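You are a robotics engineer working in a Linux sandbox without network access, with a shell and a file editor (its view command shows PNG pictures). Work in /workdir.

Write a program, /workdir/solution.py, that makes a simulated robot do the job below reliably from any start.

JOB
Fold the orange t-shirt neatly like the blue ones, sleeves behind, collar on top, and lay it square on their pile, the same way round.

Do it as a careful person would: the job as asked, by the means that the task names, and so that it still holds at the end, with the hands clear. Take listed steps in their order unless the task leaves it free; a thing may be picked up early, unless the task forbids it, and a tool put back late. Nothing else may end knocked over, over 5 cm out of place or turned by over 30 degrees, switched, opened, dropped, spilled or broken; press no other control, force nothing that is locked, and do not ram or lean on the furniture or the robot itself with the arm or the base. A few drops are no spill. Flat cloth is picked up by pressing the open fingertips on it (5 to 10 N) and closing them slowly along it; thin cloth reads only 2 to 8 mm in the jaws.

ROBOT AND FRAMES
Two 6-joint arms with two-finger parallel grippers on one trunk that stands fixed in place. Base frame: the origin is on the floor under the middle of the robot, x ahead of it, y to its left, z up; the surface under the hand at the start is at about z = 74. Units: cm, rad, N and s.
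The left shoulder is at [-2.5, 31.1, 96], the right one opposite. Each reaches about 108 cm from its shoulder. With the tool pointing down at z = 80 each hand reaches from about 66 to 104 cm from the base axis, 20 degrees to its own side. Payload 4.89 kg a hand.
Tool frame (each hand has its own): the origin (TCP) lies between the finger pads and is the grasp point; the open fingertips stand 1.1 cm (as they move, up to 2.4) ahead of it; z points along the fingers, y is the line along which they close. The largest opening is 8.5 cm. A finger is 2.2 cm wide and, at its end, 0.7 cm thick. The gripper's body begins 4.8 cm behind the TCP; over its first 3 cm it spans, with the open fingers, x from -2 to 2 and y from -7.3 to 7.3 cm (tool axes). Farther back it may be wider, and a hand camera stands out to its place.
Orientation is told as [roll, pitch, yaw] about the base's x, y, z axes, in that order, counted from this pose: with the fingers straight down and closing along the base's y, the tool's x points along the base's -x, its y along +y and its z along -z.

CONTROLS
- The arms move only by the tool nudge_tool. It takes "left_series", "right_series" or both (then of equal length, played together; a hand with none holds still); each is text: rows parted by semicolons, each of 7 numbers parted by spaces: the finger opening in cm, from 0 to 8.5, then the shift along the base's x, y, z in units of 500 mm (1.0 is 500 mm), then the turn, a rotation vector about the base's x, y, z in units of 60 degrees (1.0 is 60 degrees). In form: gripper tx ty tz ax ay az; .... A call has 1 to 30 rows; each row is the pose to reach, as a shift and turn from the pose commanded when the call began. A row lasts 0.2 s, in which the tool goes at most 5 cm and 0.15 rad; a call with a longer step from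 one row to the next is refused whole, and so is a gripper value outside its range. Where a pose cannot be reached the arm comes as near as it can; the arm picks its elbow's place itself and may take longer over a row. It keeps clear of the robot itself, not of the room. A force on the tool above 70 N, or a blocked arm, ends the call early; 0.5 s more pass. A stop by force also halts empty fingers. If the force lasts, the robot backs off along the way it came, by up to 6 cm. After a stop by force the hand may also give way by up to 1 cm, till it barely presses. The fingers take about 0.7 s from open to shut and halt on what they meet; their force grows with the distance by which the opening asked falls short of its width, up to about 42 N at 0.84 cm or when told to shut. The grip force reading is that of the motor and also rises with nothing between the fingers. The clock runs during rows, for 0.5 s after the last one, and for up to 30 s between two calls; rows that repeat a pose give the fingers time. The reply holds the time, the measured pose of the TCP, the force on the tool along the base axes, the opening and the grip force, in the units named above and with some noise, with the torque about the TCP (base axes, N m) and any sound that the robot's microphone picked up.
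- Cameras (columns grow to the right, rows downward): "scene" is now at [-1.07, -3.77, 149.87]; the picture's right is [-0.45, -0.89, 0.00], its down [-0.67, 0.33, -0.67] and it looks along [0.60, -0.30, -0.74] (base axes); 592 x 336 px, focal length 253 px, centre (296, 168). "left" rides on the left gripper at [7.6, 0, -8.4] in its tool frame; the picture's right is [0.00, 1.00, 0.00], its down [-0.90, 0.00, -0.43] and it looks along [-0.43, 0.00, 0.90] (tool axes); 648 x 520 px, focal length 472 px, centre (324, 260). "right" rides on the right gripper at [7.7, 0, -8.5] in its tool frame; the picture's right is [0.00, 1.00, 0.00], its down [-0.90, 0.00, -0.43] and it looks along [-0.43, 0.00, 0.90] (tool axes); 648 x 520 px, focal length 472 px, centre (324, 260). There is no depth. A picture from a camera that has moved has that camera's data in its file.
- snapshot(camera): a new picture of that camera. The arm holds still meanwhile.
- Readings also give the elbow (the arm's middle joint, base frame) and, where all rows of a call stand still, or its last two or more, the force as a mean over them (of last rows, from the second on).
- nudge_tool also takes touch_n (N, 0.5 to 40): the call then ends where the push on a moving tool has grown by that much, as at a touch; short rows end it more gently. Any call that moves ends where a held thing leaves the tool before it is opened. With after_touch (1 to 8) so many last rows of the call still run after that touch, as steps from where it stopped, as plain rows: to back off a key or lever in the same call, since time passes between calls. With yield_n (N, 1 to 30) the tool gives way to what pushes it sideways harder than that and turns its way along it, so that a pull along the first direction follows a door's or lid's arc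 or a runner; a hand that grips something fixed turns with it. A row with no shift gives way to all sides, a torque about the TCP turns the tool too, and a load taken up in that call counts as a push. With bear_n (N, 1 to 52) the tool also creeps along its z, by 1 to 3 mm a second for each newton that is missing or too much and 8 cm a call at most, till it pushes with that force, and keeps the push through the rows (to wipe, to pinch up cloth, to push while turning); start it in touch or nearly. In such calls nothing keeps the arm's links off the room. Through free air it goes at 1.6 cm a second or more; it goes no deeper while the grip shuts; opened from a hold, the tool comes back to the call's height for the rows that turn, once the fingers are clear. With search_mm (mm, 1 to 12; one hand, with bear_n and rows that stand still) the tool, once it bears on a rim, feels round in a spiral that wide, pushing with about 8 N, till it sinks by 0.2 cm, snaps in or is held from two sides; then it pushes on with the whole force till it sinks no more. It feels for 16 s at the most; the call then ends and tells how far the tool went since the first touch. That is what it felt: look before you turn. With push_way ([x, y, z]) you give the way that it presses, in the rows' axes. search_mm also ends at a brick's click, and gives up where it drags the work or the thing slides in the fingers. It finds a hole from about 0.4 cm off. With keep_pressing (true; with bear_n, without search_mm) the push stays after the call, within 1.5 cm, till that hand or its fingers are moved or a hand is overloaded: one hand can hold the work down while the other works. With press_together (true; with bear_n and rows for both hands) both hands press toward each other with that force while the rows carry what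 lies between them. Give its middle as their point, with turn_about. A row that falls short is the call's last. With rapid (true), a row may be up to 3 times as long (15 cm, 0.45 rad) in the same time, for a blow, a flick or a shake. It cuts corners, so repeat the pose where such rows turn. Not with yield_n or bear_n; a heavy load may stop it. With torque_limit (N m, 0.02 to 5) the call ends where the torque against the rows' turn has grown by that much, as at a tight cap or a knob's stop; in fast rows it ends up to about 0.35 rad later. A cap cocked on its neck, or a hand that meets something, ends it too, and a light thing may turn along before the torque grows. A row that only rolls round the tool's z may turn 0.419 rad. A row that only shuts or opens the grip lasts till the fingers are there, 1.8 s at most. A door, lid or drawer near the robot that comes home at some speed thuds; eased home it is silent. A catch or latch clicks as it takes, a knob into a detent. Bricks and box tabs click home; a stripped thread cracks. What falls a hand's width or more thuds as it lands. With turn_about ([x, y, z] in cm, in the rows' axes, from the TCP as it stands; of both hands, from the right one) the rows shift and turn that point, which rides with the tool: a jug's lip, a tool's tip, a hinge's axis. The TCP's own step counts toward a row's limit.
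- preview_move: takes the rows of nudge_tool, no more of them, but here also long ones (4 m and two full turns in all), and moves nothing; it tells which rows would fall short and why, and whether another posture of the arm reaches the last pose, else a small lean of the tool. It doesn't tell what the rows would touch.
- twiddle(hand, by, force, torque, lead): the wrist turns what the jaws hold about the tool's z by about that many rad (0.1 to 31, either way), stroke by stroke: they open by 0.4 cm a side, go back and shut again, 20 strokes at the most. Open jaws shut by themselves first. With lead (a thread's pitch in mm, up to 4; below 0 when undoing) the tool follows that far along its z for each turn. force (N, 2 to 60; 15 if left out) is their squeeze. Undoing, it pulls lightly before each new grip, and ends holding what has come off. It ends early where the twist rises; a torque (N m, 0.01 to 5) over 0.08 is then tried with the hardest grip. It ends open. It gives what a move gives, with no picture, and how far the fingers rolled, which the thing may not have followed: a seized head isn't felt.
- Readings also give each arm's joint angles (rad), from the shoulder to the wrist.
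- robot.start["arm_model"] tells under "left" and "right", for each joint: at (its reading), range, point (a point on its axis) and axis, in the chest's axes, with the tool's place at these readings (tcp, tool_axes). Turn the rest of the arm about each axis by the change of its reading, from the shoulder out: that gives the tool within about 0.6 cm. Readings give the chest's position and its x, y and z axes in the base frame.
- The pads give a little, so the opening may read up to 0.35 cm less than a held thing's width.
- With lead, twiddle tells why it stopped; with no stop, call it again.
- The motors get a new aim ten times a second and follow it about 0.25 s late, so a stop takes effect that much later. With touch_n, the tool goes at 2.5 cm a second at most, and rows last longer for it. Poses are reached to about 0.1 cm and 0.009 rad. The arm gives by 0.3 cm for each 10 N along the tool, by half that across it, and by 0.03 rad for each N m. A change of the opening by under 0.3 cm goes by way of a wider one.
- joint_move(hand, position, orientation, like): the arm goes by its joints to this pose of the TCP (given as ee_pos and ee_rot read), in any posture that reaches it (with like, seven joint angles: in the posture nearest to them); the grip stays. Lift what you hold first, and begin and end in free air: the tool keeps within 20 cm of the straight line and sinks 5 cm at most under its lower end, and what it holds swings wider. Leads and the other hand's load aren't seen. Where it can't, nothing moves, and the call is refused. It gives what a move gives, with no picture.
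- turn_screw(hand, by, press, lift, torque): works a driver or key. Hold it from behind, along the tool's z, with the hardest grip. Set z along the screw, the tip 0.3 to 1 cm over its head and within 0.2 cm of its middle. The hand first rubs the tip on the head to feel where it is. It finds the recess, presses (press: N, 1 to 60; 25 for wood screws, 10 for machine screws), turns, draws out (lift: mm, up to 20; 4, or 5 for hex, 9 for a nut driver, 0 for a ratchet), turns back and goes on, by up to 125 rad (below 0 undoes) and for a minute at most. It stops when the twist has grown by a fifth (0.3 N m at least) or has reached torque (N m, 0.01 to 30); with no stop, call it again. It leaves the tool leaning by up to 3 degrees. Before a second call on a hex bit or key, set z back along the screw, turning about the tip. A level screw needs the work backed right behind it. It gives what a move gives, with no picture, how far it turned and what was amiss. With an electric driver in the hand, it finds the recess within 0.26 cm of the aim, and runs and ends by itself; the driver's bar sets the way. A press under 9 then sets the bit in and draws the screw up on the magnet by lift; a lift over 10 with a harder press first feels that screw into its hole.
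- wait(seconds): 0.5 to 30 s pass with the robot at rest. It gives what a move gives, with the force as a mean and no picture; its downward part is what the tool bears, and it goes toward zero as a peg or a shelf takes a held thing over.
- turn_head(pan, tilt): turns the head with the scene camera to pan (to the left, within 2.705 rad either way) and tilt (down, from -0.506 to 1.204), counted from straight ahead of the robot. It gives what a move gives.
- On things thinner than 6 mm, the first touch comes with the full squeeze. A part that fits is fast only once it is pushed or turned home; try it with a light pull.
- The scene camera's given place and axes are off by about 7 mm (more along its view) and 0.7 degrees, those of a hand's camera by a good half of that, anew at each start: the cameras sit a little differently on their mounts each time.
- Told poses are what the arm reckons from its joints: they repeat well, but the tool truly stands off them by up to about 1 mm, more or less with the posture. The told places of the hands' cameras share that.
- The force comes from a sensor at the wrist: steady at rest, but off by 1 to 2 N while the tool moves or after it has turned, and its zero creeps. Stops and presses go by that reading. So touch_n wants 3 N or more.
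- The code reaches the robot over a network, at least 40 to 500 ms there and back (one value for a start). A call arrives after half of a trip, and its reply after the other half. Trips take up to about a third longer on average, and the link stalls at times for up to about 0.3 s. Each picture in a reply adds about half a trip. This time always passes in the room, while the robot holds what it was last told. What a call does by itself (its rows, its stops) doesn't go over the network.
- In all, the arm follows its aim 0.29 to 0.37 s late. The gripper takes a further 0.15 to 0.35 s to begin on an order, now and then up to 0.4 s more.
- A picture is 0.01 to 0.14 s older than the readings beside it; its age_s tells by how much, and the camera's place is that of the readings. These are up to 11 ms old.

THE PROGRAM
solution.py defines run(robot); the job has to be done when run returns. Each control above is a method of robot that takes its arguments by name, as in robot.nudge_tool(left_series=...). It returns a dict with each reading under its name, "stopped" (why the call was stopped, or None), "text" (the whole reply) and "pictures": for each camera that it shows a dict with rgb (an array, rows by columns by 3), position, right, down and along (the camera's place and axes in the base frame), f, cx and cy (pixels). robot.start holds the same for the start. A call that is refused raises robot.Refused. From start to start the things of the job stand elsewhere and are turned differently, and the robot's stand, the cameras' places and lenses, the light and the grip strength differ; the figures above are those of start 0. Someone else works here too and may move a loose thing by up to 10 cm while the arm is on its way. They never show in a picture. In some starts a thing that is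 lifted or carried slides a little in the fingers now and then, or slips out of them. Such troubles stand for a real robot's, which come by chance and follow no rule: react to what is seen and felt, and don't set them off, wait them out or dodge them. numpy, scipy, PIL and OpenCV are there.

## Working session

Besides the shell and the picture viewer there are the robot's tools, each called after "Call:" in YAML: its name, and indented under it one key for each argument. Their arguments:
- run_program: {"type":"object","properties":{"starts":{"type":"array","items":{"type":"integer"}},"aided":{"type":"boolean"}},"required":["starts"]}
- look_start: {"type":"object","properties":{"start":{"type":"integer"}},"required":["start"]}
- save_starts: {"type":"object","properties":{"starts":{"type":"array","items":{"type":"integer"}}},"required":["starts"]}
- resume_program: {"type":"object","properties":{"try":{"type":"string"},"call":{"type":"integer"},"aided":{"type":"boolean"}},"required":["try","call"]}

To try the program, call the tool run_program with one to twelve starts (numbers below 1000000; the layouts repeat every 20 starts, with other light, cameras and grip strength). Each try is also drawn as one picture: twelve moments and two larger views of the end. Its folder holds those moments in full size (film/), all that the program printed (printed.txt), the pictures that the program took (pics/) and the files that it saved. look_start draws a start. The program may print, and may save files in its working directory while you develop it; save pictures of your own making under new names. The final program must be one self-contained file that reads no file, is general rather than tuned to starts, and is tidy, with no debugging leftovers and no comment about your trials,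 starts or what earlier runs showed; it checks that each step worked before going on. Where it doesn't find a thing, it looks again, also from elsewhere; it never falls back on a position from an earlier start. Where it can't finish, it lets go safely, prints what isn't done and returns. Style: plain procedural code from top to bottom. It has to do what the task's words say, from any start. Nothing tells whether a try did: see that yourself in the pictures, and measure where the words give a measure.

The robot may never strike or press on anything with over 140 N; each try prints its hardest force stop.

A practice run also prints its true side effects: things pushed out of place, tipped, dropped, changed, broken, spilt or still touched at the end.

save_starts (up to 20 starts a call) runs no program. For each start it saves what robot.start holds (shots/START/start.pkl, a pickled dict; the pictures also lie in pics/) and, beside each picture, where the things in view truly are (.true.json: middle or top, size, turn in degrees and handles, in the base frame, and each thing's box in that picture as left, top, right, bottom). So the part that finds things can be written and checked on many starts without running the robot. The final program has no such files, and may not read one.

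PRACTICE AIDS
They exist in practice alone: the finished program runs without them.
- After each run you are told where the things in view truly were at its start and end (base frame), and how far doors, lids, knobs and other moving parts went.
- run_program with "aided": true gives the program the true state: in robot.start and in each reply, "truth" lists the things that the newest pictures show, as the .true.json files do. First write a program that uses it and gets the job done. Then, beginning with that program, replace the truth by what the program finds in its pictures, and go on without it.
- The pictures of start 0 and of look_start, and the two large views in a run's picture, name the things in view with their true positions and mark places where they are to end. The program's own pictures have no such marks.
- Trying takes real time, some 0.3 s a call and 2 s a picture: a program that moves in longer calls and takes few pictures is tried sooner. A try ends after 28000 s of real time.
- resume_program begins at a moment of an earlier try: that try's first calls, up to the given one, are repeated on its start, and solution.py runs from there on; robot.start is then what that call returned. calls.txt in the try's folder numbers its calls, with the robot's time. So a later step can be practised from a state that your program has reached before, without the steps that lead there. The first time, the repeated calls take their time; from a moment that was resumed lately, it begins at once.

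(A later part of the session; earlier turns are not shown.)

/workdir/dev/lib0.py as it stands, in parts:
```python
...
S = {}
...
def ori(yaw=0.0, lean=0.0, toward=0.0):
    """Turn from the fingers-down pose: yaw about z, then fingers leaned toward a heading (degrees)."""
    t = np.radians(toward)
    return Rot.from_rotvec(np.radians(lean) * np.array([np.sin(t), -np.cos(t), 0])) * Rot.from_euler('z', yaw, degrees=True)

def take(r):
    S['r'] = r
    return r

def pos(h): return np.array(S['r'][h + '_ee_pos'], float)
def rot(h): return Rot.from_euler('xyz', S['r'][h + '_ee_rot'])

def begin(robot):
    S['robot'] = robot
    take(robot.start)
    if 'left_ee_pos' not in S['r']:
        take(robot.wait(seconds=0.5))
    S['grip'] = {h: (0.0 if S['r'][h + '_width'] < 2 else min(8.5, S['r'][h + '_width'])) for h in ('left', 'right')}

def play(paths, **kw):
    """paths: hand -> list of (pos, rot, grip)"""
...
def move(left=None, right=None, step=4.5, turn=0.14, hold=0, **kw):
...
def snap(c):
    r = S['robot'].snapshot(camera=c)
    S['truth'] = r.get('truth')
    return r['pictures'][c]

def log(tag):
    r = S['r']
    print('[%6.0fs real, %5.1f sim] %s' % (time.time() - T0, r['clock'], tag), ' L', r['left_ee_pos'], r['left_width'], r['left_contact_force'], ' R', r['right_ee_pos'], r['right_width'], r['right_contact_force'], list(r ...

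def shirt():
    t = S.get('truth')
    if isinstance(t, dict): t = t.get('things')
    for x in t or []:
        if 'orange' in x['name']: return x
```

Call:
run_program:
  starts: [0]
  aided: true

```text
start 0: the program ran to its end; ended at 39 s after 19 calls; force stops 0; side effects: work tee is still touched; picture: runs/003_start0/film.png
truly, at the start (base frame, cm): orange t-shirt middle [54.3, -30.1, 78.4], its own corners (two of the hem, then the upper outer ends) [[44.9, -29.7, 74.4], [55.6, -28.4, 74.2], [44.6, -41.8, 75.2], [48.3, -23.3, 74.1]], the middle of its top edge [64.9, -34.8, 74.4], 12% lying open; green rag middle [67.7, 2.6, 76.1], its own corners [[68.2, 8.7, 74.2], [59.5, 5.1, 74.2], [75.1, 4.7, 76.4], [77.9, 3.9, 74.1]], 24% lying open
truly, at the end (base frame, cm): orange t-shirt middle [52.7, -23.1, 142.6], its own corners (two of the hem, then the upper outer ends) [[48.4, -21.8, 122.8], [54.0, -24.3, 128.1], [57.7, -28.2, 129.4], [50.6, -17.5, 124.4]], the middle of its top edge [61.6, -21.4, 136.1], 8% lying open; folded blue t-shirt middle [52.5, -89.9, 76.9], turned -80.0 degrees; folded blue t-shirt middle [53.9, -88.4, 74.9], turned -83.0 degrees
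contact_force: [-0.1, 0.6, 0.1]
right_moment: [-0.08, 0.02, -0.02]
right_width: 8.51
right_grip_force: 0.1
right_joint angles: [-1.312, -0.113, 0.0, 1.401, 1.288, 1.569, -1.312]
right_elbow: [5.39, -37.18, 138.19]
left joints allow a turn about the tool's z of: [3.142, -2.793]
right joints allow a turn about the tool's z of: [4.363, -1.745]
chest position: [0.01, 0.0, 96.0]
chest axes: [[1.0, 0.0, 0.0], [0.0, 1.0, 0.0], [0.0, 0.0, 1.0]]
head pan, tilt: [-0.463, 0.838]
[     8s real,   2.7 sim] snaps  L [44.96, 20.01, 124.99] 8.51 [-1.2, -1.3, 0.3]  R [29.98, -80.0, 124.96] 8.51 [-0.1, 0.6, 0.1] []
[{'name': 'orange t-shirt', 'centre': [54.3, -30.1, 78.4], 'corners': [[45.9, -43.9, 74.7], [64.2, -38.8, 75.0], [61.6, -23.5, 80.1], [46.3, -21.8, 74.3]], 'top_z': 88.4, 'own_corners': [[44.9, -29.7, 74.4], [55.6, -28.4, 74.2], [44.6, -41.8, 75.2], [48.3, -23.3, 74.1]], 'lies_open': 0.12, 'neck': [64.9, -34.8, 74.4]}]
[    21s real,  14.2 sim] head  L [44.98, 19.99, 124.99] 8.51 [-0.6, -1.1, 0.2]  R [30.0, -80.0, 124.96] 8.51 [-0.1, 0.3, -0.1] []
[    25s real,  18.0 sim] above  L [56.0, -25.99, 95.03] 8.51 [-1.5, -0.2, 0.3]  R [29.99, -80.02, 124.96] 8.51 [-0.3, -0.1, -0.4] []
[    37s real,  20.3 sim] down  L [56.01, -26.01, 84.03] 8.51 [-0.5, 0.2, 1.3]  R [30.0, -80.0, 124.96] 8.51 [0.1, 0.4, -0.1] []
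[   120s real,  26.9 sim] shut  L [56.02, -26.0, 83.99] 0.72 [-1.2, -0.5, 0.9]  R [30.0, -80.0, 124.96] 8.51 [-0.1, 0.5, -0.1] []
[   161s real,  30.1 sim] up  L [44.98, -20.07, 125.15] 0.72 [-1.4, -0.7, -0.7]  R [30.0, -80.0, 124.95] 8.51 [-0.1, -0.1, 0.1] []
[   209s real,  33.5 sim] up2  L [50.0, -19.97, 159.83] 0.67 [0.7, 1.8, -1.4]  R [30.01, -80.0, 124.96] 8.51 [0.1, -0.6, 0.0] []
{'name': 'orange t-shirt', 'centre': [52.6, -23.0, 142.7], 'corners': [[43.9, -17.2, 134.0], [48.2, -29.9, 129.8], [62.3, -27.0, 133.6], [59.6, -13.3, 131.2]], 'top_z': 163.3, 'own_corners': [[48.0, -21.6, 122.8], [53.7, -24.2, 128.1], [57.4, -28.1, 129.4], [50.0, -17.2, 124.4]], 'lies_open': 0.08, 'neck': [61.4, -21.2, 136.0]}
{'name': 'orange t-shirt', 'centre': [52.7, -23.0, 142.6], 'corners': [[44.3, -17.1, 133.9], [48.4, -29.8, 129.8], [62.5, -27.2, 133.7], [60.1, -13.5, 131.3]], 'top_z': 163.2, 'own_corners': [[48.4, -21.7, 122.8], [54.0, -24.2, 128.1], [57.6, -28.2, 129.4], [50.5, -17.5, 124.4]], 'lies_open': 0.08, 'neck': [61.6, -21.3, 136.1]}
[   257s real,  37.9 sim] end  L [50.0, -19.97, 159.81] 0.67 [1.1, 1.4, -1.4]  R [44.99, -74.97, 115.08] 8.51 [0.4, -3.4, 1.8] []
```

View /workdir/runs/003_start0/film.png

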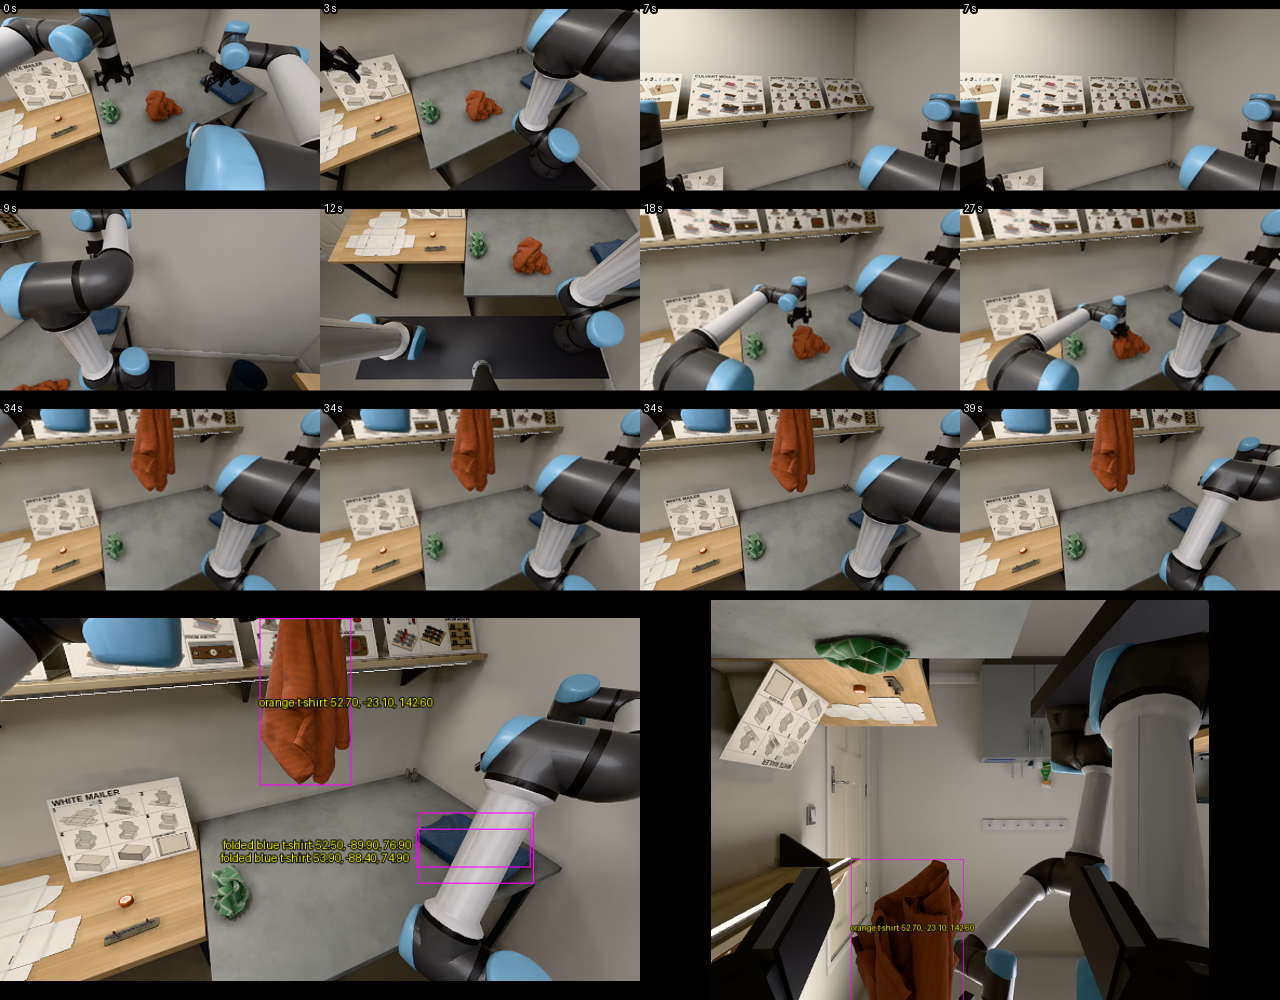

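```bash
cd /workdir/runs/003_start0; ls . pics film; cut -c1-200 calls.txt; head -30 printed.txt | cut -c1-300
```

```text
.:
calls.txt
film
film.png
pics
printed.txt
solution.py

film:
00_0s.png
01_3s.png
02_7s.png
03_7s.png
04_9s.png
05_12s.png
06_18s.png
07_27s.png
08_34s.png
09_34s.png
10_34s.png
11_39s.png

pics:
000_left.json
000_left.png
000_right.json
000_right.png
000_scene.json
000_scene.png
002_scene.json
002_scene.png
003_left.json
003_left.png
004_right.json
004_right.png
006_scene.json
006_scene.png
008_scene.json
008_scene.png
010_scene.json
010_scene.png
020_scene.json
020_scene.png
022_right.json
022_right.png
1 2.7 s nudge_tool
2 3.1 s snapshot
3 3.7 s snapshot
4 4.3 s snapshot
5 6.3 s turn_head
6 6.7 s snapshot
7 9.0 s turn_head
8 9.3 s snapshot
9 11.9 s turn_head
10 12.3 s snapshot
11 14.2 s turn_head
12 18.0 s nudge_tool
13 20.3 s nudge_tool
14 26.9 s nudge_tool
15 30.1 s nudge_tool
16 33.5 s nudge_tool
17 33.9 s snapshot
18 37.9 s nudge_tool
19 38.2 s snapshot
[{'name': 'orange t-shirt', 'centre': [54.3, -30.1, 78.4], 'corners': [[45.9, -43.9, 74.7], [64.2, -38.8, 75.0], [61.6, -23.5, 80.1], [46.3, -21.8, 74.3]], 'top_z': 88.4, 'own_corners': [[44.9, -29.7, 74.4], [55.6, -28.4, 74.2], [44.6, -41.8, 75.2], [48.3, -23.3, 74.1]], 'lies_open': 0.12, 'neck': [
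[     3s real,   2.7 sim] moved  L [44.96, 20.01, 124.99] 8.51 [-1.2, -1.3, 0.3]  R [29.98, -80.0, 124.96] 8.51 [-0.1, 0.6, 0.1] []
clock: 2.7
left_ee_pos: [44.96, 20.01, 124.99]
left_ee_rot: [-0.003, 0.0, 0.0]
left_contact_force: [-1.2, -1.3, 0.3]
left_moment: [0.2, -0.18, 0.01]
left_width: 8.51
left_grip_force: 0.0
left_joint angles: [0.209, -0.119, 0.0, 1.405, 1.288, 1.569, 0.209]
left_elbow: [1.02, 42.28, 138.19]
right_ee_pos: [29.98, -80.0, 124.96]
right_ee_rot: [0.0, -0.002, 0.0]
right_contact_force: [-0.1, 0.6, 0.1]
right_moment: [-0.08, 0.02, -0.02]
right_width: 8.51
right_grip_force: 0.1
right_joint angles: [-1.312, -0.113, 0.0, 1.401, 1.288, 1.569, -1.312]
right_elbow: [5.39, -37.18, 138.19]
left joints allow a turn about the tool's z of: [3.142, -2.793]
right joints allow a turn about the tool's z of: [4.363, -1.745]
chest position: [0.01, 0.0, 96.0]
chest axes: [[1.0, 0.0, 0.0], [0.0, 1.0, 0.0], [0.0, 0.0, 1.0]]
head pan, tilt: [-0.463, 0.838]
[     8s real,   2.7 sim] snaps  L [44.96, 20.01, 124.99] 8.51 [-1.2, -1.3, 0.3]  R [29.98, -80.0, 124.96] 8.51 [-0.1, 0.6, 0.1] []
[{'name': 'orange t-shirt', 'centre': [54.3, -30.1, 78.4], 'corners': [[45.9, -43.9, 74.7], [64.2, -38.8, 75.0], [61.6, -23.5, 80.1], [46.3, -21.8, 74.3]], 'top_z': 88.4, 'own_corners': [[44.9, -29.7, 74.4], [55.6, -28.4, 74.2], [44.6, -41.8, 75.2], [48.3, -23.3, 74.1]], 'lies_open': 0.12, 'neck': [
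[    21s real,  14.2 sim] head  L [44.98, 19.99, 124.99] 8.51 [-0.6, -1.1, 0.2]  R [30.0, -80.0, 124.96] 8.51 [-0.1, 0.3, -0.1] []
[    25s real,  18.0 sim] above  L [56.0, -25.99, 95.03] 8.51 [-1.5, -0.2, 0.3]  R [29.99, -80.02, 124.96] 8.51 [-0.3, -0.1, -0.4] []
[    37s real,  20.3 sim] down  L [56.01, -26.01, 84.03] 8.51 [-0.5, 0.2, 1.3]  R [30.0, -80.0, 124.96] 8.51 [0.1, 0.4, -0.1] []
[   120s real,  26.9 sim] shut  L [56.02, -26.0, 83.99] 0.72 [-1.2, -0.5, 0.9]  R [30.0, -80.0, 124.96] 8.51 [-0.1, 0.5, -0.1] []
```

```bash
cd /workdir; cat > dev/e2.py <<'E'

def run(robot):
    begin(robot)
    print('wall', time.time())
    S['truth'] = robot.start['truth']
    t = shirt()
    tip = np.array(t['own_corners'][2]); c = np.array(t['centre'])
    d = (c - tip)[:2]; d /= np.linalg.norm(d)
    g = tip[:2] + 1.0 * d
    yaw = np.degrees(np.arctan2(d[1], d[0]))
    move(left=([45, 15, 115], ori()), right=([*g, 84], ori(yaw), 6)); log('above')
    move(right=([*g, 76.6], None), step=2.5); log('down')
    p, r = pos('right'), rot('right')
    play({'right': [(p, r, w) for w in (6, 6, 5, 4, 3, 2, 1, 0)]}, bear_n=7); log('pinch'); print(S['r']['text'][:300])
    move(right=([50, -38, 120], ori(20, 20, 20))); log('up')
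    move(right=([55, -35, 178], ori(20, 88, 20)), left=([50, 15, 110], ori(-85+180-90, 88, -80))); log('up2')
    take(robot.turn_head(pan=-0.4, tilt=0.45))
    snap('scene'); print(shirt())
    snap('left'); print(shirt()); log('end')
    print('wall', time.time())
E
cat dev/lib0.py dev/e2.py > solution.py
```

```text
(no output)
```

Call:
run_program:
  starts: [0,1,2,3]
  aided: true

```text
start 0: the program ran to its end; ended at 23 s after 8 calls; force stops 0; side effects: work tee is still touched; picture: runs/004_start0/film.png
truly, at the start (base frame, cm): orange t-shirt middle [54.3, -30.1, 78.4], its own corners (two of the hem, then the upper outer ends) [[44.9, -29.7, 74.4], [55.6, -28.4, 74.2], [44.6, -41.8, 75.2], [48.3, -23.3, 74.1]], the middle of its top edge [64.9, -34.8, 74.4], 12% lying open; green rag middle [67.7, 2.6, 76.1], its own corners [[68.2, 8.7, 74.2], [59.5, 5.1, 74.2], [75.1, 4.7, 76.4], [77.9, 3.9, 74.1]], 24% lying open
truly, at the end (base frame, cm): orange t-shirt middle [58.9, -33.8, 138.8], its own corners (two of the hem, then the upper outer ends) [[61.3, -26.8, 103.8], [58.5, -40.2, 126.1], [56.5, -34.3, 176.8], [62.3, -39.6, 111.9]], the middle of its top edge [52.1, -31.0, 144.2], 6% lying open; green rag middle [67.7, 2.6, 76.1], its own corners [[68.2, 8.7, 74.2], [59.5, 5.1, 74.2], [75.1, 4.7, 76.4], [77.9, 3.9, 74.1]], 24% lying open; rusty roadside barrier middle [65.5, 31.3, 75.2], turned -86.0 degrees
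wall 1797978464.7378914
[     2s real,   2.3 sim] above  L [44.99, 14.96, 115.02] 8.51 [-0.8, -0.3, 0.4]  R [45.21, -40.99, 84.02] 6.05 [-1.9, -1.1, 1.7] []
[    14s real,   4.0 sim] down  L [44.99, 14.97, 115.02] 8.51 [-1.0, -0.8, -0.1]  R [45.29, -41.06, 76.62] 6.05 [-1.7, -1.1, 2.2] []
[   170s real,  13.1 sim] pinch  L [44.98, 14.98, 115.02] 8.51 [-0.6, -0.7, 0.4]  R [45.23, -41.1, 76.79] 0.4 [-1.9, -1.5, 6.8] []
clock: 13.1
left_ee_pos: [44.98, 14.98, 115.02]
left_ee_rot: [0.0, 0.0, 0.0]
left_contact_force: [-0.6, -0.7, 0.4]
left_mean force: [-0.85, -0.77, 0.2]
left_moment: [0.1, -0.1, 0.0]
left_width: 8.51
left_grip_force: 0.0
left_joint angles: [0.321, -0.087, 0.0, 1.635, 1.548, 1.571, 0.321]
left_elbow: 
[   227s real,  16.2 sim] up  L [44.99, 14.97, 115.02] 8.51 [-1.1, -0.5, 0.6]  R [50.0, -37.95, 119.72] 0.35 [-0.1, -0.7, -1.1] []
[   285s real,  20.3 sim] up2  L [50.02, 15.05, 109.96] 8.51 [-3.8, 0.6, -0.7]  R [55.05, -35.0, 177.97] 0.35 [2.3, -1.4, -4.0] []
{'name': 'orange t-shirt', 'centre': [58.9, -33.8, 138.8], 'corners': [[49.6, -28.5, 151.4], [57.5, -42.5, 120.9], [64.2, -39.0, 111.7], [62.9, -25.3, 105.5]], 'top_z': 180.3, 'own_corners': [[62.4, -27.2, 103.9], [57.7, -40.0, 126.1], [56.5, -34.3, 176.8], [61.5, -39.9, 111.9]], 'lies_open': 0.06, 'neck': [52.5, -30.1, 144.2]}
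{'name': 'orange t-shirt', 'centre': [58.9, -33.9, 138.8], 'corners': [[49.3, -29.2, 151.3], [57.5, -42.5, 121.9], [64.6, -38.7, 111.7], [61.8, -25.1, 105.4]], 'top_z': 180.2, 'own_corners': [[61.6, -27.0, 103.8], [58.3, -40.3, 126.1], [56.5, -34.3, 176.8], [62.0, -39.9, 111.9]], 'lies_open': 0.06, 'neck': [52.3, -30.7, 144.2]}
[   317s real,  21.9 sim] end  L [50.01, 14.98, 109.99] 8.51 [-3.7, 0.2, -1.6]  R [55.02, -35.02, 178.0] 0.35 [1.8, -1.2, -3.8] []
wall 1797978781.4625843

start 1: the program ran to its end; ended at 16 s after 8 calls; force stops 0; side effects: work tee is still touched; picture: runs/004_start1/film.png
truly, at the start (base frame, cm): orange t-shirt middle [49.5, -25.3, 78.4], its own corners (two of the hem, then the upper outer ends) [[40.5, -22.5, 74.4], [51.2, -23.9, 74.2], [37.2, -34.1, 75.2], [45.4, -17.1, 74.1]], the middle of its top edge [58.5, -32.5, 74.4], 12% lying open; folded blue t-shirt middle [51.0, -82.7, 76.9], turned -86.0 degrees; green rag middle [67.7, 7.6, 76.1], its own corners [[68.1, 13.7, 74.2], [59.5, 10.1, 74.2], [75.1, 9.7, 76.4], [77.9, 8.9, 74.1]], 24% lying open; folded blue t-shirt middle [52.6, -81.7, 74.9], turned -88.0 degrees
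truly, at the end (base frame, cm): orange t-shirt middle [59.0, -34.2, 139.8], its own corners (two of the hem, then the upper outer ends) [[62.1, -28.3, 105.4], [56.7, -37.5, 127.0], [56.7, -34.3, 176.4], [60.0, -41.9, 112.5]], the middle of its top edge [51.3, -28.6, 145.1], 7% lying open; green rag middle [67.7, 7.6, 76.1], its own corners [[68.1, 13.7, 74.2], [59.5, 10.1, 74.2], [75.1, 9.7, 76.4], [77.9, 8.9, 74.1]], 24% lying open; rusty roadside barrier middle [65.5, 36.3, 75.2], turned -86.0 degrees
wall 1797978464.9792058
[     2s real,   2.5 sim] above  L [44.94, 15.04, 115.0] 8.51 [-0.1, 0.0, -0.4]  R [37.96, -33.53, 83.93] 6.04 [0.5, -0.2, 0.6] []
[    11s real,   3.7 sim] down  L [44.94, 15.01, 114.98] 8.51 [0.3, 0.2, 0.4]  R [38.01, -33.49, 76.7] 6.04 [0.0, -0.2, 0.0] []
[    85s real,   7.8 sim] pinch  L [44.94, 15.01, 114.98] 8.51 [-0.4, 0.0, 0.0]  R [38.0, -33.57, 76.83] 0.4 [0.3, -0.2, 6.7] []
clock: 7.8
left_ee_pos: [44.94, 15.01, 114.98]
left_ee_rot: [0.0, 0.0, 0.0]
left_contact_force: [-0.4, 0.0, 0.0]
left_mean force: [-0.04, 0.22, -0.07]
left_moment: [0.0, -0.06, 0.01]
left_width: 8.51
left_grip_force: 0.1
left_joint angles: [0.319, -0.087, 0.0, 1.637, 1.548, 1.571, 0.321]
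left_elbow:
[   155s real,  10.7 sim] up  L [44.96, 14.99, 114.98] 8.51 [0.3, 0.1, -0.3]  R [50.04, -38.0, 119.82] 0.36 [-0.3, -0.8, -1.5] []
[   209s real,  14.3 sim] up2  L [50.06, 15.02, 110.0] 8.51 [2.3, -0.5, -1.0]  R [55.01, -34.96, 177.93] 0.36 [-1.2, -1.6, -3.6] []
{'name': 'orange t-shirt', 'centre': [59.0, -34.3, 139.8], 'corners': [[48.0, -28.9, 152.2], [58.6, -42.9, 117.5], [67.9, -34.7, 116.2], [62.3, -26.7, 107.0]], 'top_z': 180.2, 'own_corners': [[61.9, -28.5, 105.4], [56.7, -37.7, 127.0], [56.7, -34.3, 176.4], [60.0, -42.1, 112.5]], 'lies_open': 0.07, 'neck': [51.3, -28.7, 145.1]}
{'name': 'orange t-shirt', 'centre': [59.0, -34.2, 139.8], 'corners': [[47.9, -28.9, 152.2], [59.2, -42.9, 116.4], [68.0, -34.6, 116.2], [62.5, -26.5, 107.0]], 'top_z': 180.2, 'own_corners': [[62.1, -28.3, 105.4], [56.7, -37.6, 127.0], [56.7, -34.3, 176.4], [60.0, -41.9, 112.5]], 'lies_open': 0.07, 'neck': [51.3, -28.7, 145.1]}
[   236s real,  15.7 sim] end  L [50.04, 15.01, 109.99] 8.51 [1.6, -0.5, -1.1]  R [54.99, -34.94, 177.94] 0.36 [-1.1, -2.4, -4.8] []
wall 1797978701.0364373

start 2: the program ran to its end; ended at 19 s after 8 calls; force stops 0; side effects: work tee is still touched; picture: runs/004_start2/film.png
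truly, at the start (base frame, cm): orange t-shirt middle [59.8, -34.8, 78.4], its own corners (two of the hem, then the upper outer ends) [[50.4, -35.8, 74.5], [60.9, -32.8, 74.2], [52.0, -47.8, 75.2], [52.8, -28.9, 74.1]], the middle of its top edge [71.0, -37.8, 74.4], 12% lying open; folded blue t-shirt middle [58.1, -85.6, 76.9], turned -94.0 degrees; folded blue t-shirt middle [59.8, -85.8, 74.9], turned -96.0 degrees; green rag middle [72.7, 2.6, 76.1], its own corners [[73.2, 8.6, 74.2], [64.5, 5.1, 74.2], [80.2, 4.7, 76.4], [82.9, 3.8, 74.1]], 24% lying open
truly, at the end (base frame, cm): orange t-shirt middle [58.9, -34.5, 139.6], its own corners (two of the hem, then the upper outer ends) [[59.6, -26.4, 105.1], [57.5, -38.1, 127.2], [57.5, -34.1, 177.6], [56.3, -42.1, 112.2]], the middle of its top edge [52.1, -27.1, 144.6], 8% lying open; green rag middle [72.7, 2.6, 76.1], its own corners [[73.2, 8.6, 74.2], [64.5, 5.1, 74.2], [80.2, 4.7, 76.4], [82.9, 3.8, 74.1]], 24% lying open; rusty roadside barrier middle [70.5, 31.3, 75.2], turned -86.0 degrees
wall 1797978463.8142562
[     3s real,   2.6 sim] above  L [45.03, 15.03, 114.99] 8.53 [-0.5, 0.3, -0.4]  R [52.49, -46.92, 83.98] 6.04 [4.6, -2.5, -0.9] []
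[    14s real,   4.3 sim] down  L [45.01, 15.01, 115.0] 8.53 [-0.2, 0.0, -0.8]  R [52.56, -46.96, 76.63] 6.04 [4.8, -2.3, -0.3] []
[    88s real,   8.6 sim] pinch  L [45.0, 15.01, 115.0] 8.53 [-0.1, 0.3, -0.4]  R [52.6, -46.98, 76.76] 0.37 [5.6, -3.9, 7.2] []
clock: 8.6
left_ee_pos: [45.0, 15.01, 115.0]
left_ee_rot: [0.0, 0.002, 0.002]
left_contact_force: [-0.1, 0.3, -0.4]
left_mean force: [-0.11, 0.21, -0.43]
left_moment: [-0.03, -0.01, 0.01]
left_width: 8.53
left_grip_force: 0.0
left_joint angles: [0.319, -0.086, 0.0, 1.634, 1.546, 1.571, 0.321]
left_e
[   157s real,  11.7 sim] up  L [45.01, 15.0, 115.0] 8.53 [-0.3, 0.4, -0.4]  R [49.87, -37.9, 119.64] 0.31 [0.4, -0.2, 0.5] []
[   233s real,  16.0 sim] up2  L [49.99, 14.98, 110.01] 8.53 [0.7, -1.5, -3.5]  R [55.04, -35.05, 177.98] 0.31 [-2.8, -0.3, 3.4] []
{'name': 'orange t-shirt', 'centre': [58.8, -34.7, 139.6], 'corners': [[49.6, -28.1, 151.5], [55.2, -44.2, 112.0], [66.5, -44.1, 117.2], [59.1, -24.5, 123.2]], 'top_z': 180.1, 'own_corners': [[61.0, -27.0, 105.0], [56.8, -38.0, 127.2], [57.5, -34.1, 177.6], [54.6, -41.9, 112.2]], 'lies_open': 0.08, 'neck': [53.1, -26.4, 144.6]}
{'name': 'orange t-shirt', 'centre': [58.9, -34.5, 139.6], 'corners': [[49.2, -28.6, 151.5], [56.7, -44.0, 111.9], [67.8, -43.0, 117.2], [58.5, -24.4, 123.3]], 'top_z': 180.1, 'own_corners': [[60.5, -26.7, 105.0], [57.1, -38.0, 127.2], [57.5, -34.1, 177.6], [55.9, -41.8, 112.2]], 'lies_open': 0.08, 'neck': [52.5, -26.7, 144.6]}
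[   280s real,  17.6 sim] end  L [50.0, 15.0, 110.01] 8.53 [0.8, -1.5, -3.5]  R [55.0, -35.0, 177.99] 0.31 [-3.1, 0.2, 4.0] []
wall 1797978743.7054248

start 3: the program ran to its end; ended at 17 s after 8 calls; force stops 0; side effects: work tee is still touched; picture: runs/004_start3/film.png
truly, at the start (base frame, cm): orange t-shirt middle [52.2, -22.6, 78.4], its own corners (two of the hem, then the upper outer ends) [[42.8, -21.7, 74.4], [53.6, -20.9, 74.2], [42.0, -33.8, 75.2], [46.5, -15.5, 74.1]], the middle of its top edge [62.5, -27.8, 74.4], 12% lying open; green rag middle [62.7, 7.6, 76.1], its own corners [[63.1, 13.7, 74.2], [54.5, 10.1, 74.2], [70.1, 9.7, 76.4], [72.9, 8.9, 74.1]], 24% lying open; folded blue t-shirt middle [48.7, -83.6, 76.9], turned -93.0 degrees; folded blue t-shirt middle [50.4, -83.7, 74.9], turned -96.0 degrees
truly, at the end (base frame, cm): orange t-shirt middle [58.9, -34.0, 139.5], its own corners (two of the hem, then the upper outer ends) [[62.1, -28.0, 104.5], [56.5, -37.4, 126.6], [57.1, -34.1, 176.6], [60.3, -41.6, 112.3]], the middle of its top edge [51.1, -28.8, 145.0], 7% lying open; green rag middle [62.7, 7.6, 76.1], its own corners [[63.1, 13.7, 74.2], [54.5, 10.1, 74.2], [70.1, 9.7, 76.4], [72.9, 8.9, 74.1]], 24% lying open
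wall 1797978463.882213
[     4s real,   2.2 sim] above  L [44.97, 14.98, 114.98] 8.53 [0.3, 0.0, -0.3]  R [42.64, -33.03, 83.96] 6.05 [-0.1, -1.4, 0.6] []
[    14s real,   3.6 sim] down  L [44.99, 14.95, 114.99] 8.53 [0.3, -0.6, 0.0]  R [42.66, -33.12, 76.64] 6.05 [-0.6, -0.9, 1.3] []
[    94s real,   8.3 sim] pinch  L [44.97, 14.95, 114.99] 8.53 [0.0, -0.3, 0.2]  R [42.71, -33.12, 76.82] 0.35 [0.3, -0.7, 7.1] []
clock: 8.3
left_ee_pos: [44.97, 14.95, 114.99]
left_ee_rot: [0.002, 0.0, 0.002]
left_contact_force: [0.0, -0.3, 0.2]
left_mean force: [0.14, -0.31, 0.32]
left_moment: [0.04, 0.01, 0.0]
left_width: 8.53
left_grip_force: 0.0
left_joint angles: [0.321, -0.086, 0.0, 1.635, 1.548, 1.573, 0.323]
left_elbo
[   162s real,  11.1 sim] up  L [44.99, 14.94, 114.99] 8.53 [0.3, -0.8, -0.3]  R [49.87, -37.99, 119.79] 0.35 [-0.1, 0.0, -0.8] []
[   223s real,  15.1 sim] up2  L [50.03, 15.05, 110.01] 8.53 [-1.0, 0.2, -1.3]  R [55.1, -35.0, 177.9] 0.35 [1.4, -0.8, -1.0] []
{'name': 'orange t-shirt', 'centre': [59.0, -33.7, 139.5], 'corners': [[48.4, -29.5, 151.7], [58.7, -42.1, 117.3], [68.2, -32.9, 116.4], [62.4, -25.5, 106.9]], 'top_z': 180.1, 'own_corners': [[63.1, -27.9, 104.6], [56.4, -36.8, 126.5], [57.1, -34.1, 176.6], [59.8, -41.1, 112.2]], 'lies_open': 0.07, 'neck': [51.4, -28.2, 145.0]}
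{'name': 'orange t-shirt', 'centre': [58.9, -33.9, 139.5], 'corners': [[48.3, -29.9, 151.7], [59.0, -42.4, 117.4], [68.1, -32.7, 116.4], [61.6, -25.7, 106.8]], 'top_z': 180.1, 'own_corners': [[62.5, -28.0, 104.5], [56.4, -37.2, 126.5], [57.1, -34.1, 176.6], [60.0, -41.4, 112.3]], 'lies_open': 0.07, 'neck': [51.2, -28.6, 145.0]}
[   255s real,  16.6 sim] end  L [50.0, 15.03, 110.01] 8.53 [-1.3, 0.0, -1.7]  R [55.07, -34.98, 177.91] 0.35 [1.5, -0.6, -1.2] []
wall 1797978718.837341
```

```bash
cd /workdir/runs; grep wall */printed.txt
```

```text
004_start0/printed.txt:wall 1797978464.7378914
004_start0/printed.txt:wall 1797978781.4625843
004_start1/printed.txt:wall 1797978464.9792058
004_start1/printed.txt:wall 1797978701.0364373
004_start2/printed.txt:wall 1797978463.8142562
004_start2/printed.txt:wall 1797978743.7054248
004_start3/printed.txt:wall 1797978463.882213
004_start3/printed.txt:wall 1797978718.837341
```

View /workdir/runs/004_start1/film.png

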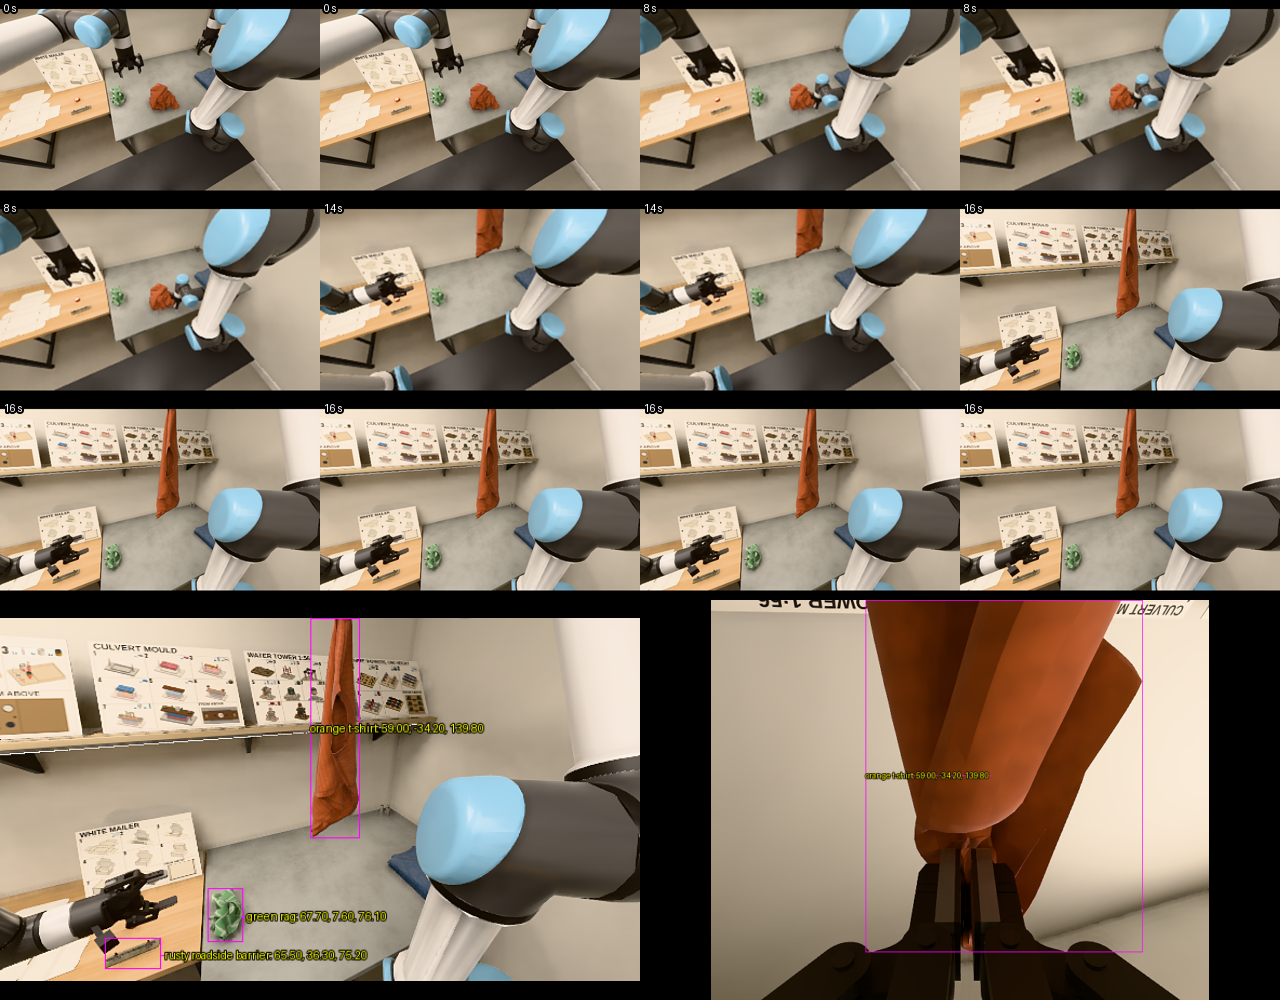

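```bash
cd /workdir; cat > dev/sheet.py <<'E'
import sys,glob
from PIL import Image, ImageDraw
def sheet(files,out,cols=4,w=480):
    ims=[]
    for f in files:
        im=Image.open(f).convert('RGB'); im=im.resize((w,int(im.height*w/im.width)),Image.LANCZOS)
        ImageDraw.Draw(im).text((3,3),f.replace('runs/','').replace('pics/',''),fill=(255,255,0)); ims.append(im)
    h=max(i.height for i in ims); rows=(len(ims)+cols-1)//cols
    o=Image.new('RGB',(cols*w,rows*h))
    for k,im in enumerate(ims): o.paste(im,((k%cols)*w,(k//cols)*h))
    o.save(out)
if __name__=='__main__':
    sheet(sys.argv[4:],sys.argv[1],int(sys.argv[2]),int(sys.argv[3]))
E
ls runs/004_start0/pics; python3 dev/sheet.py pics/a.png 3 560 runs/004_start*/pics/0[01][1-9]_left.png runs/004_start*/pics/010_left.png runs/003_start0/pics/004_right.png 2>/dev/null || python3 dev/sheet.py pics/a.png 3 560 $(ls runs/004_start*/pics/*_left.png | grep -v 000_) runs/003_start0/pics/004_right.png
```

```text
000_left.json
000_left.png
000_right.json
000_right.png
000_scene.json
000_scene.png
009_scene.json
009_scene.png
010_left.json
010_left.png
```

View /workdir/pics/a.png

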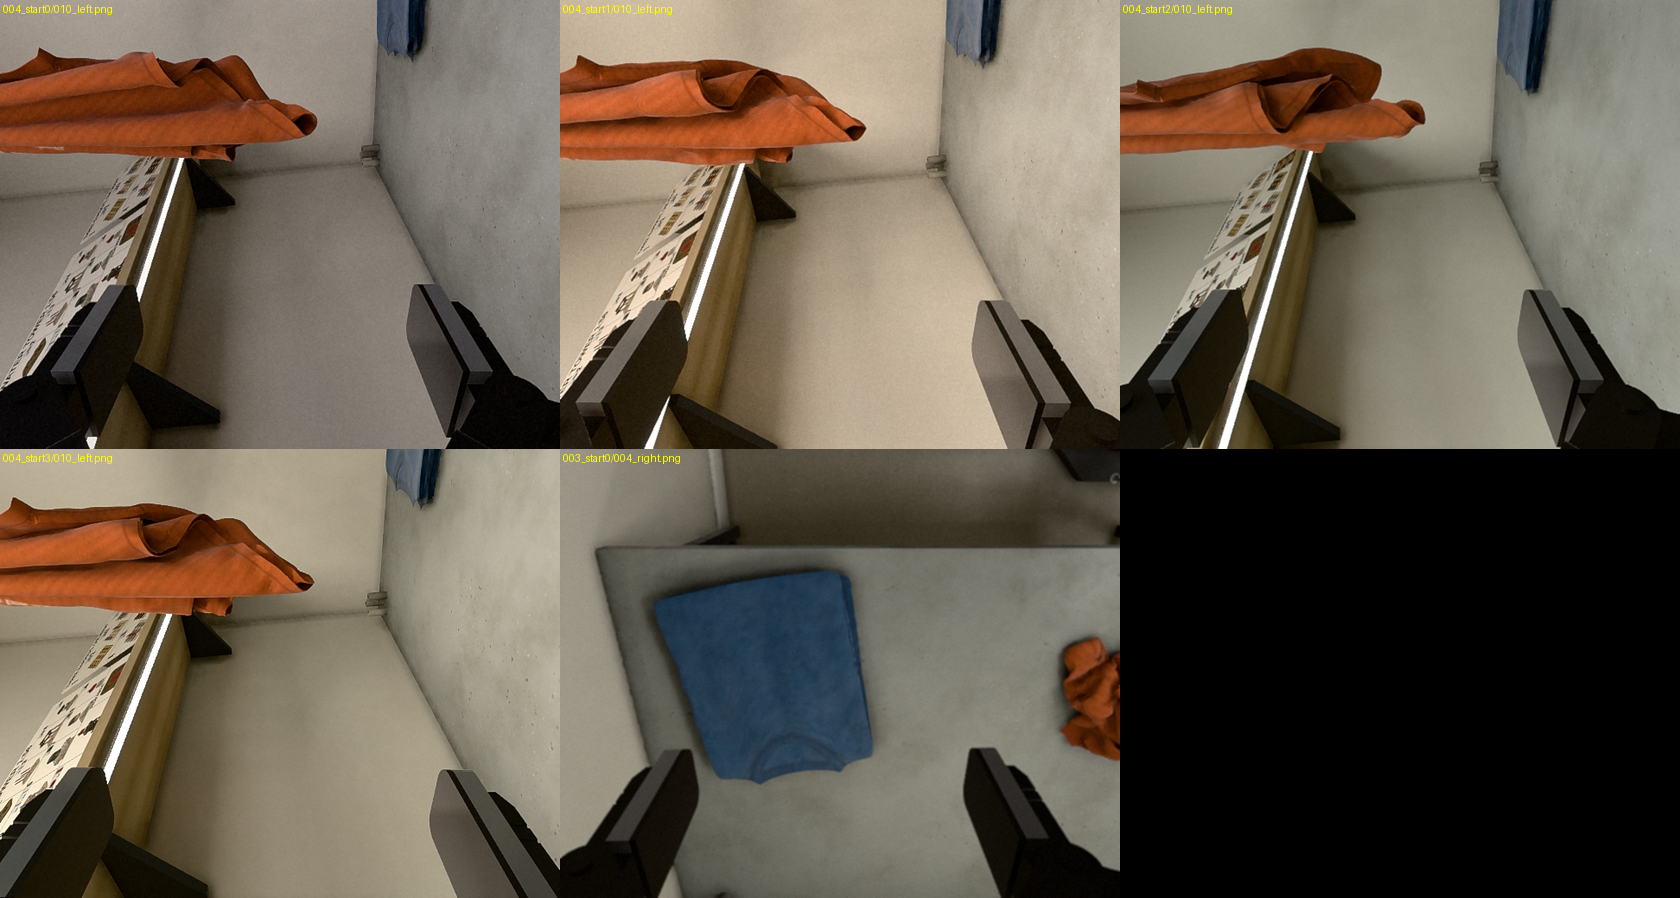

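```bash
cd /workdir; cat > dev/vis.py <<'E'
import json, numpy as np, cv2
from PIL import Image
def load(f):
    p=json.load(open(f.replace('.png','.json'))); p={k:np.array(v) for k,v in p.items()}
    p['rgb']=np.array(Image.open(f).convert('RGB')); return p
def ray(p,u,v): return p['along']+p['right']*(u-p['cx'])/p['f']+p['down']*(v-p['cy'])/p['f']
def hit(p,u,v,z):
    d=ray(p,u,v); return p['position']+d*(z-p['position'][2])/d[2]
def tri(obs):
    A=np.zeros((3,3));b=np.zeros(3)
    for p,u,v in obs:
        d=ray(p,u,v); d/=np.linalg.norm(d); M=np.eye(3)-np.outer(d,d); A+=M;b+=M@p['position']
    return np.linalg.solve(A,b)
def top(p,z=74.3,x=(115,5),y=(30,-120),s=6,grid=True):
    X,Y=np.meshgrid(np.arange(x[0],x[1],-1/s),np.arange(y[0],y[1],-1/s),indexing='ij')
    P=np.dstack([X,Y,np.full_like(X,z)])-p['position']; d=np.maximum(P@p['along'],1e-3)
    im=cv2.remap(p['rgb'],(P@p['right']/d*p['f']+p['cx']-.5).astype('f4'),(P@p['down']/d*p['f']+p['cy']-.5).astype('f4'),cv2.INTER_CUBIC)
    if grid:
        o=im.copy()
        for g in range(-150,150,10):
            r=int((x[0]-g)*s); cv2.line(o,(0,r),(im.shape[1],r),(255,255,255),1); cv2.putText(im,str(g),(0,r-2),0,.4,(255,255,0),1)
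            c=int((y[0]-g)*s); cv2.line(o,(c,0),(c,im.shape[0]),(255,255,255),1); cv2.putText(im,str(g),(c+2,12),0,.4,(255,255,0),1)
        im=cv2.addWeighted(im,.85,o,.15,0)
    return im
E
cd dev; python3 - <<'E'
from vis import *
R='../runs/003_start0/pics/'
a=top(load(R+'002_scene.png'),74); b=top(load(R+'004_right.png'),77.9)
Image.fromarray(np.hstack([a,b])).save('../pics/a.png')
E
python3 sheet.py ../pics/b.png 2 900 ../runs/003_start0/pics/006_scene.png ../runs/004_start0/pics/010_left.png
```

```text
(no output)
```

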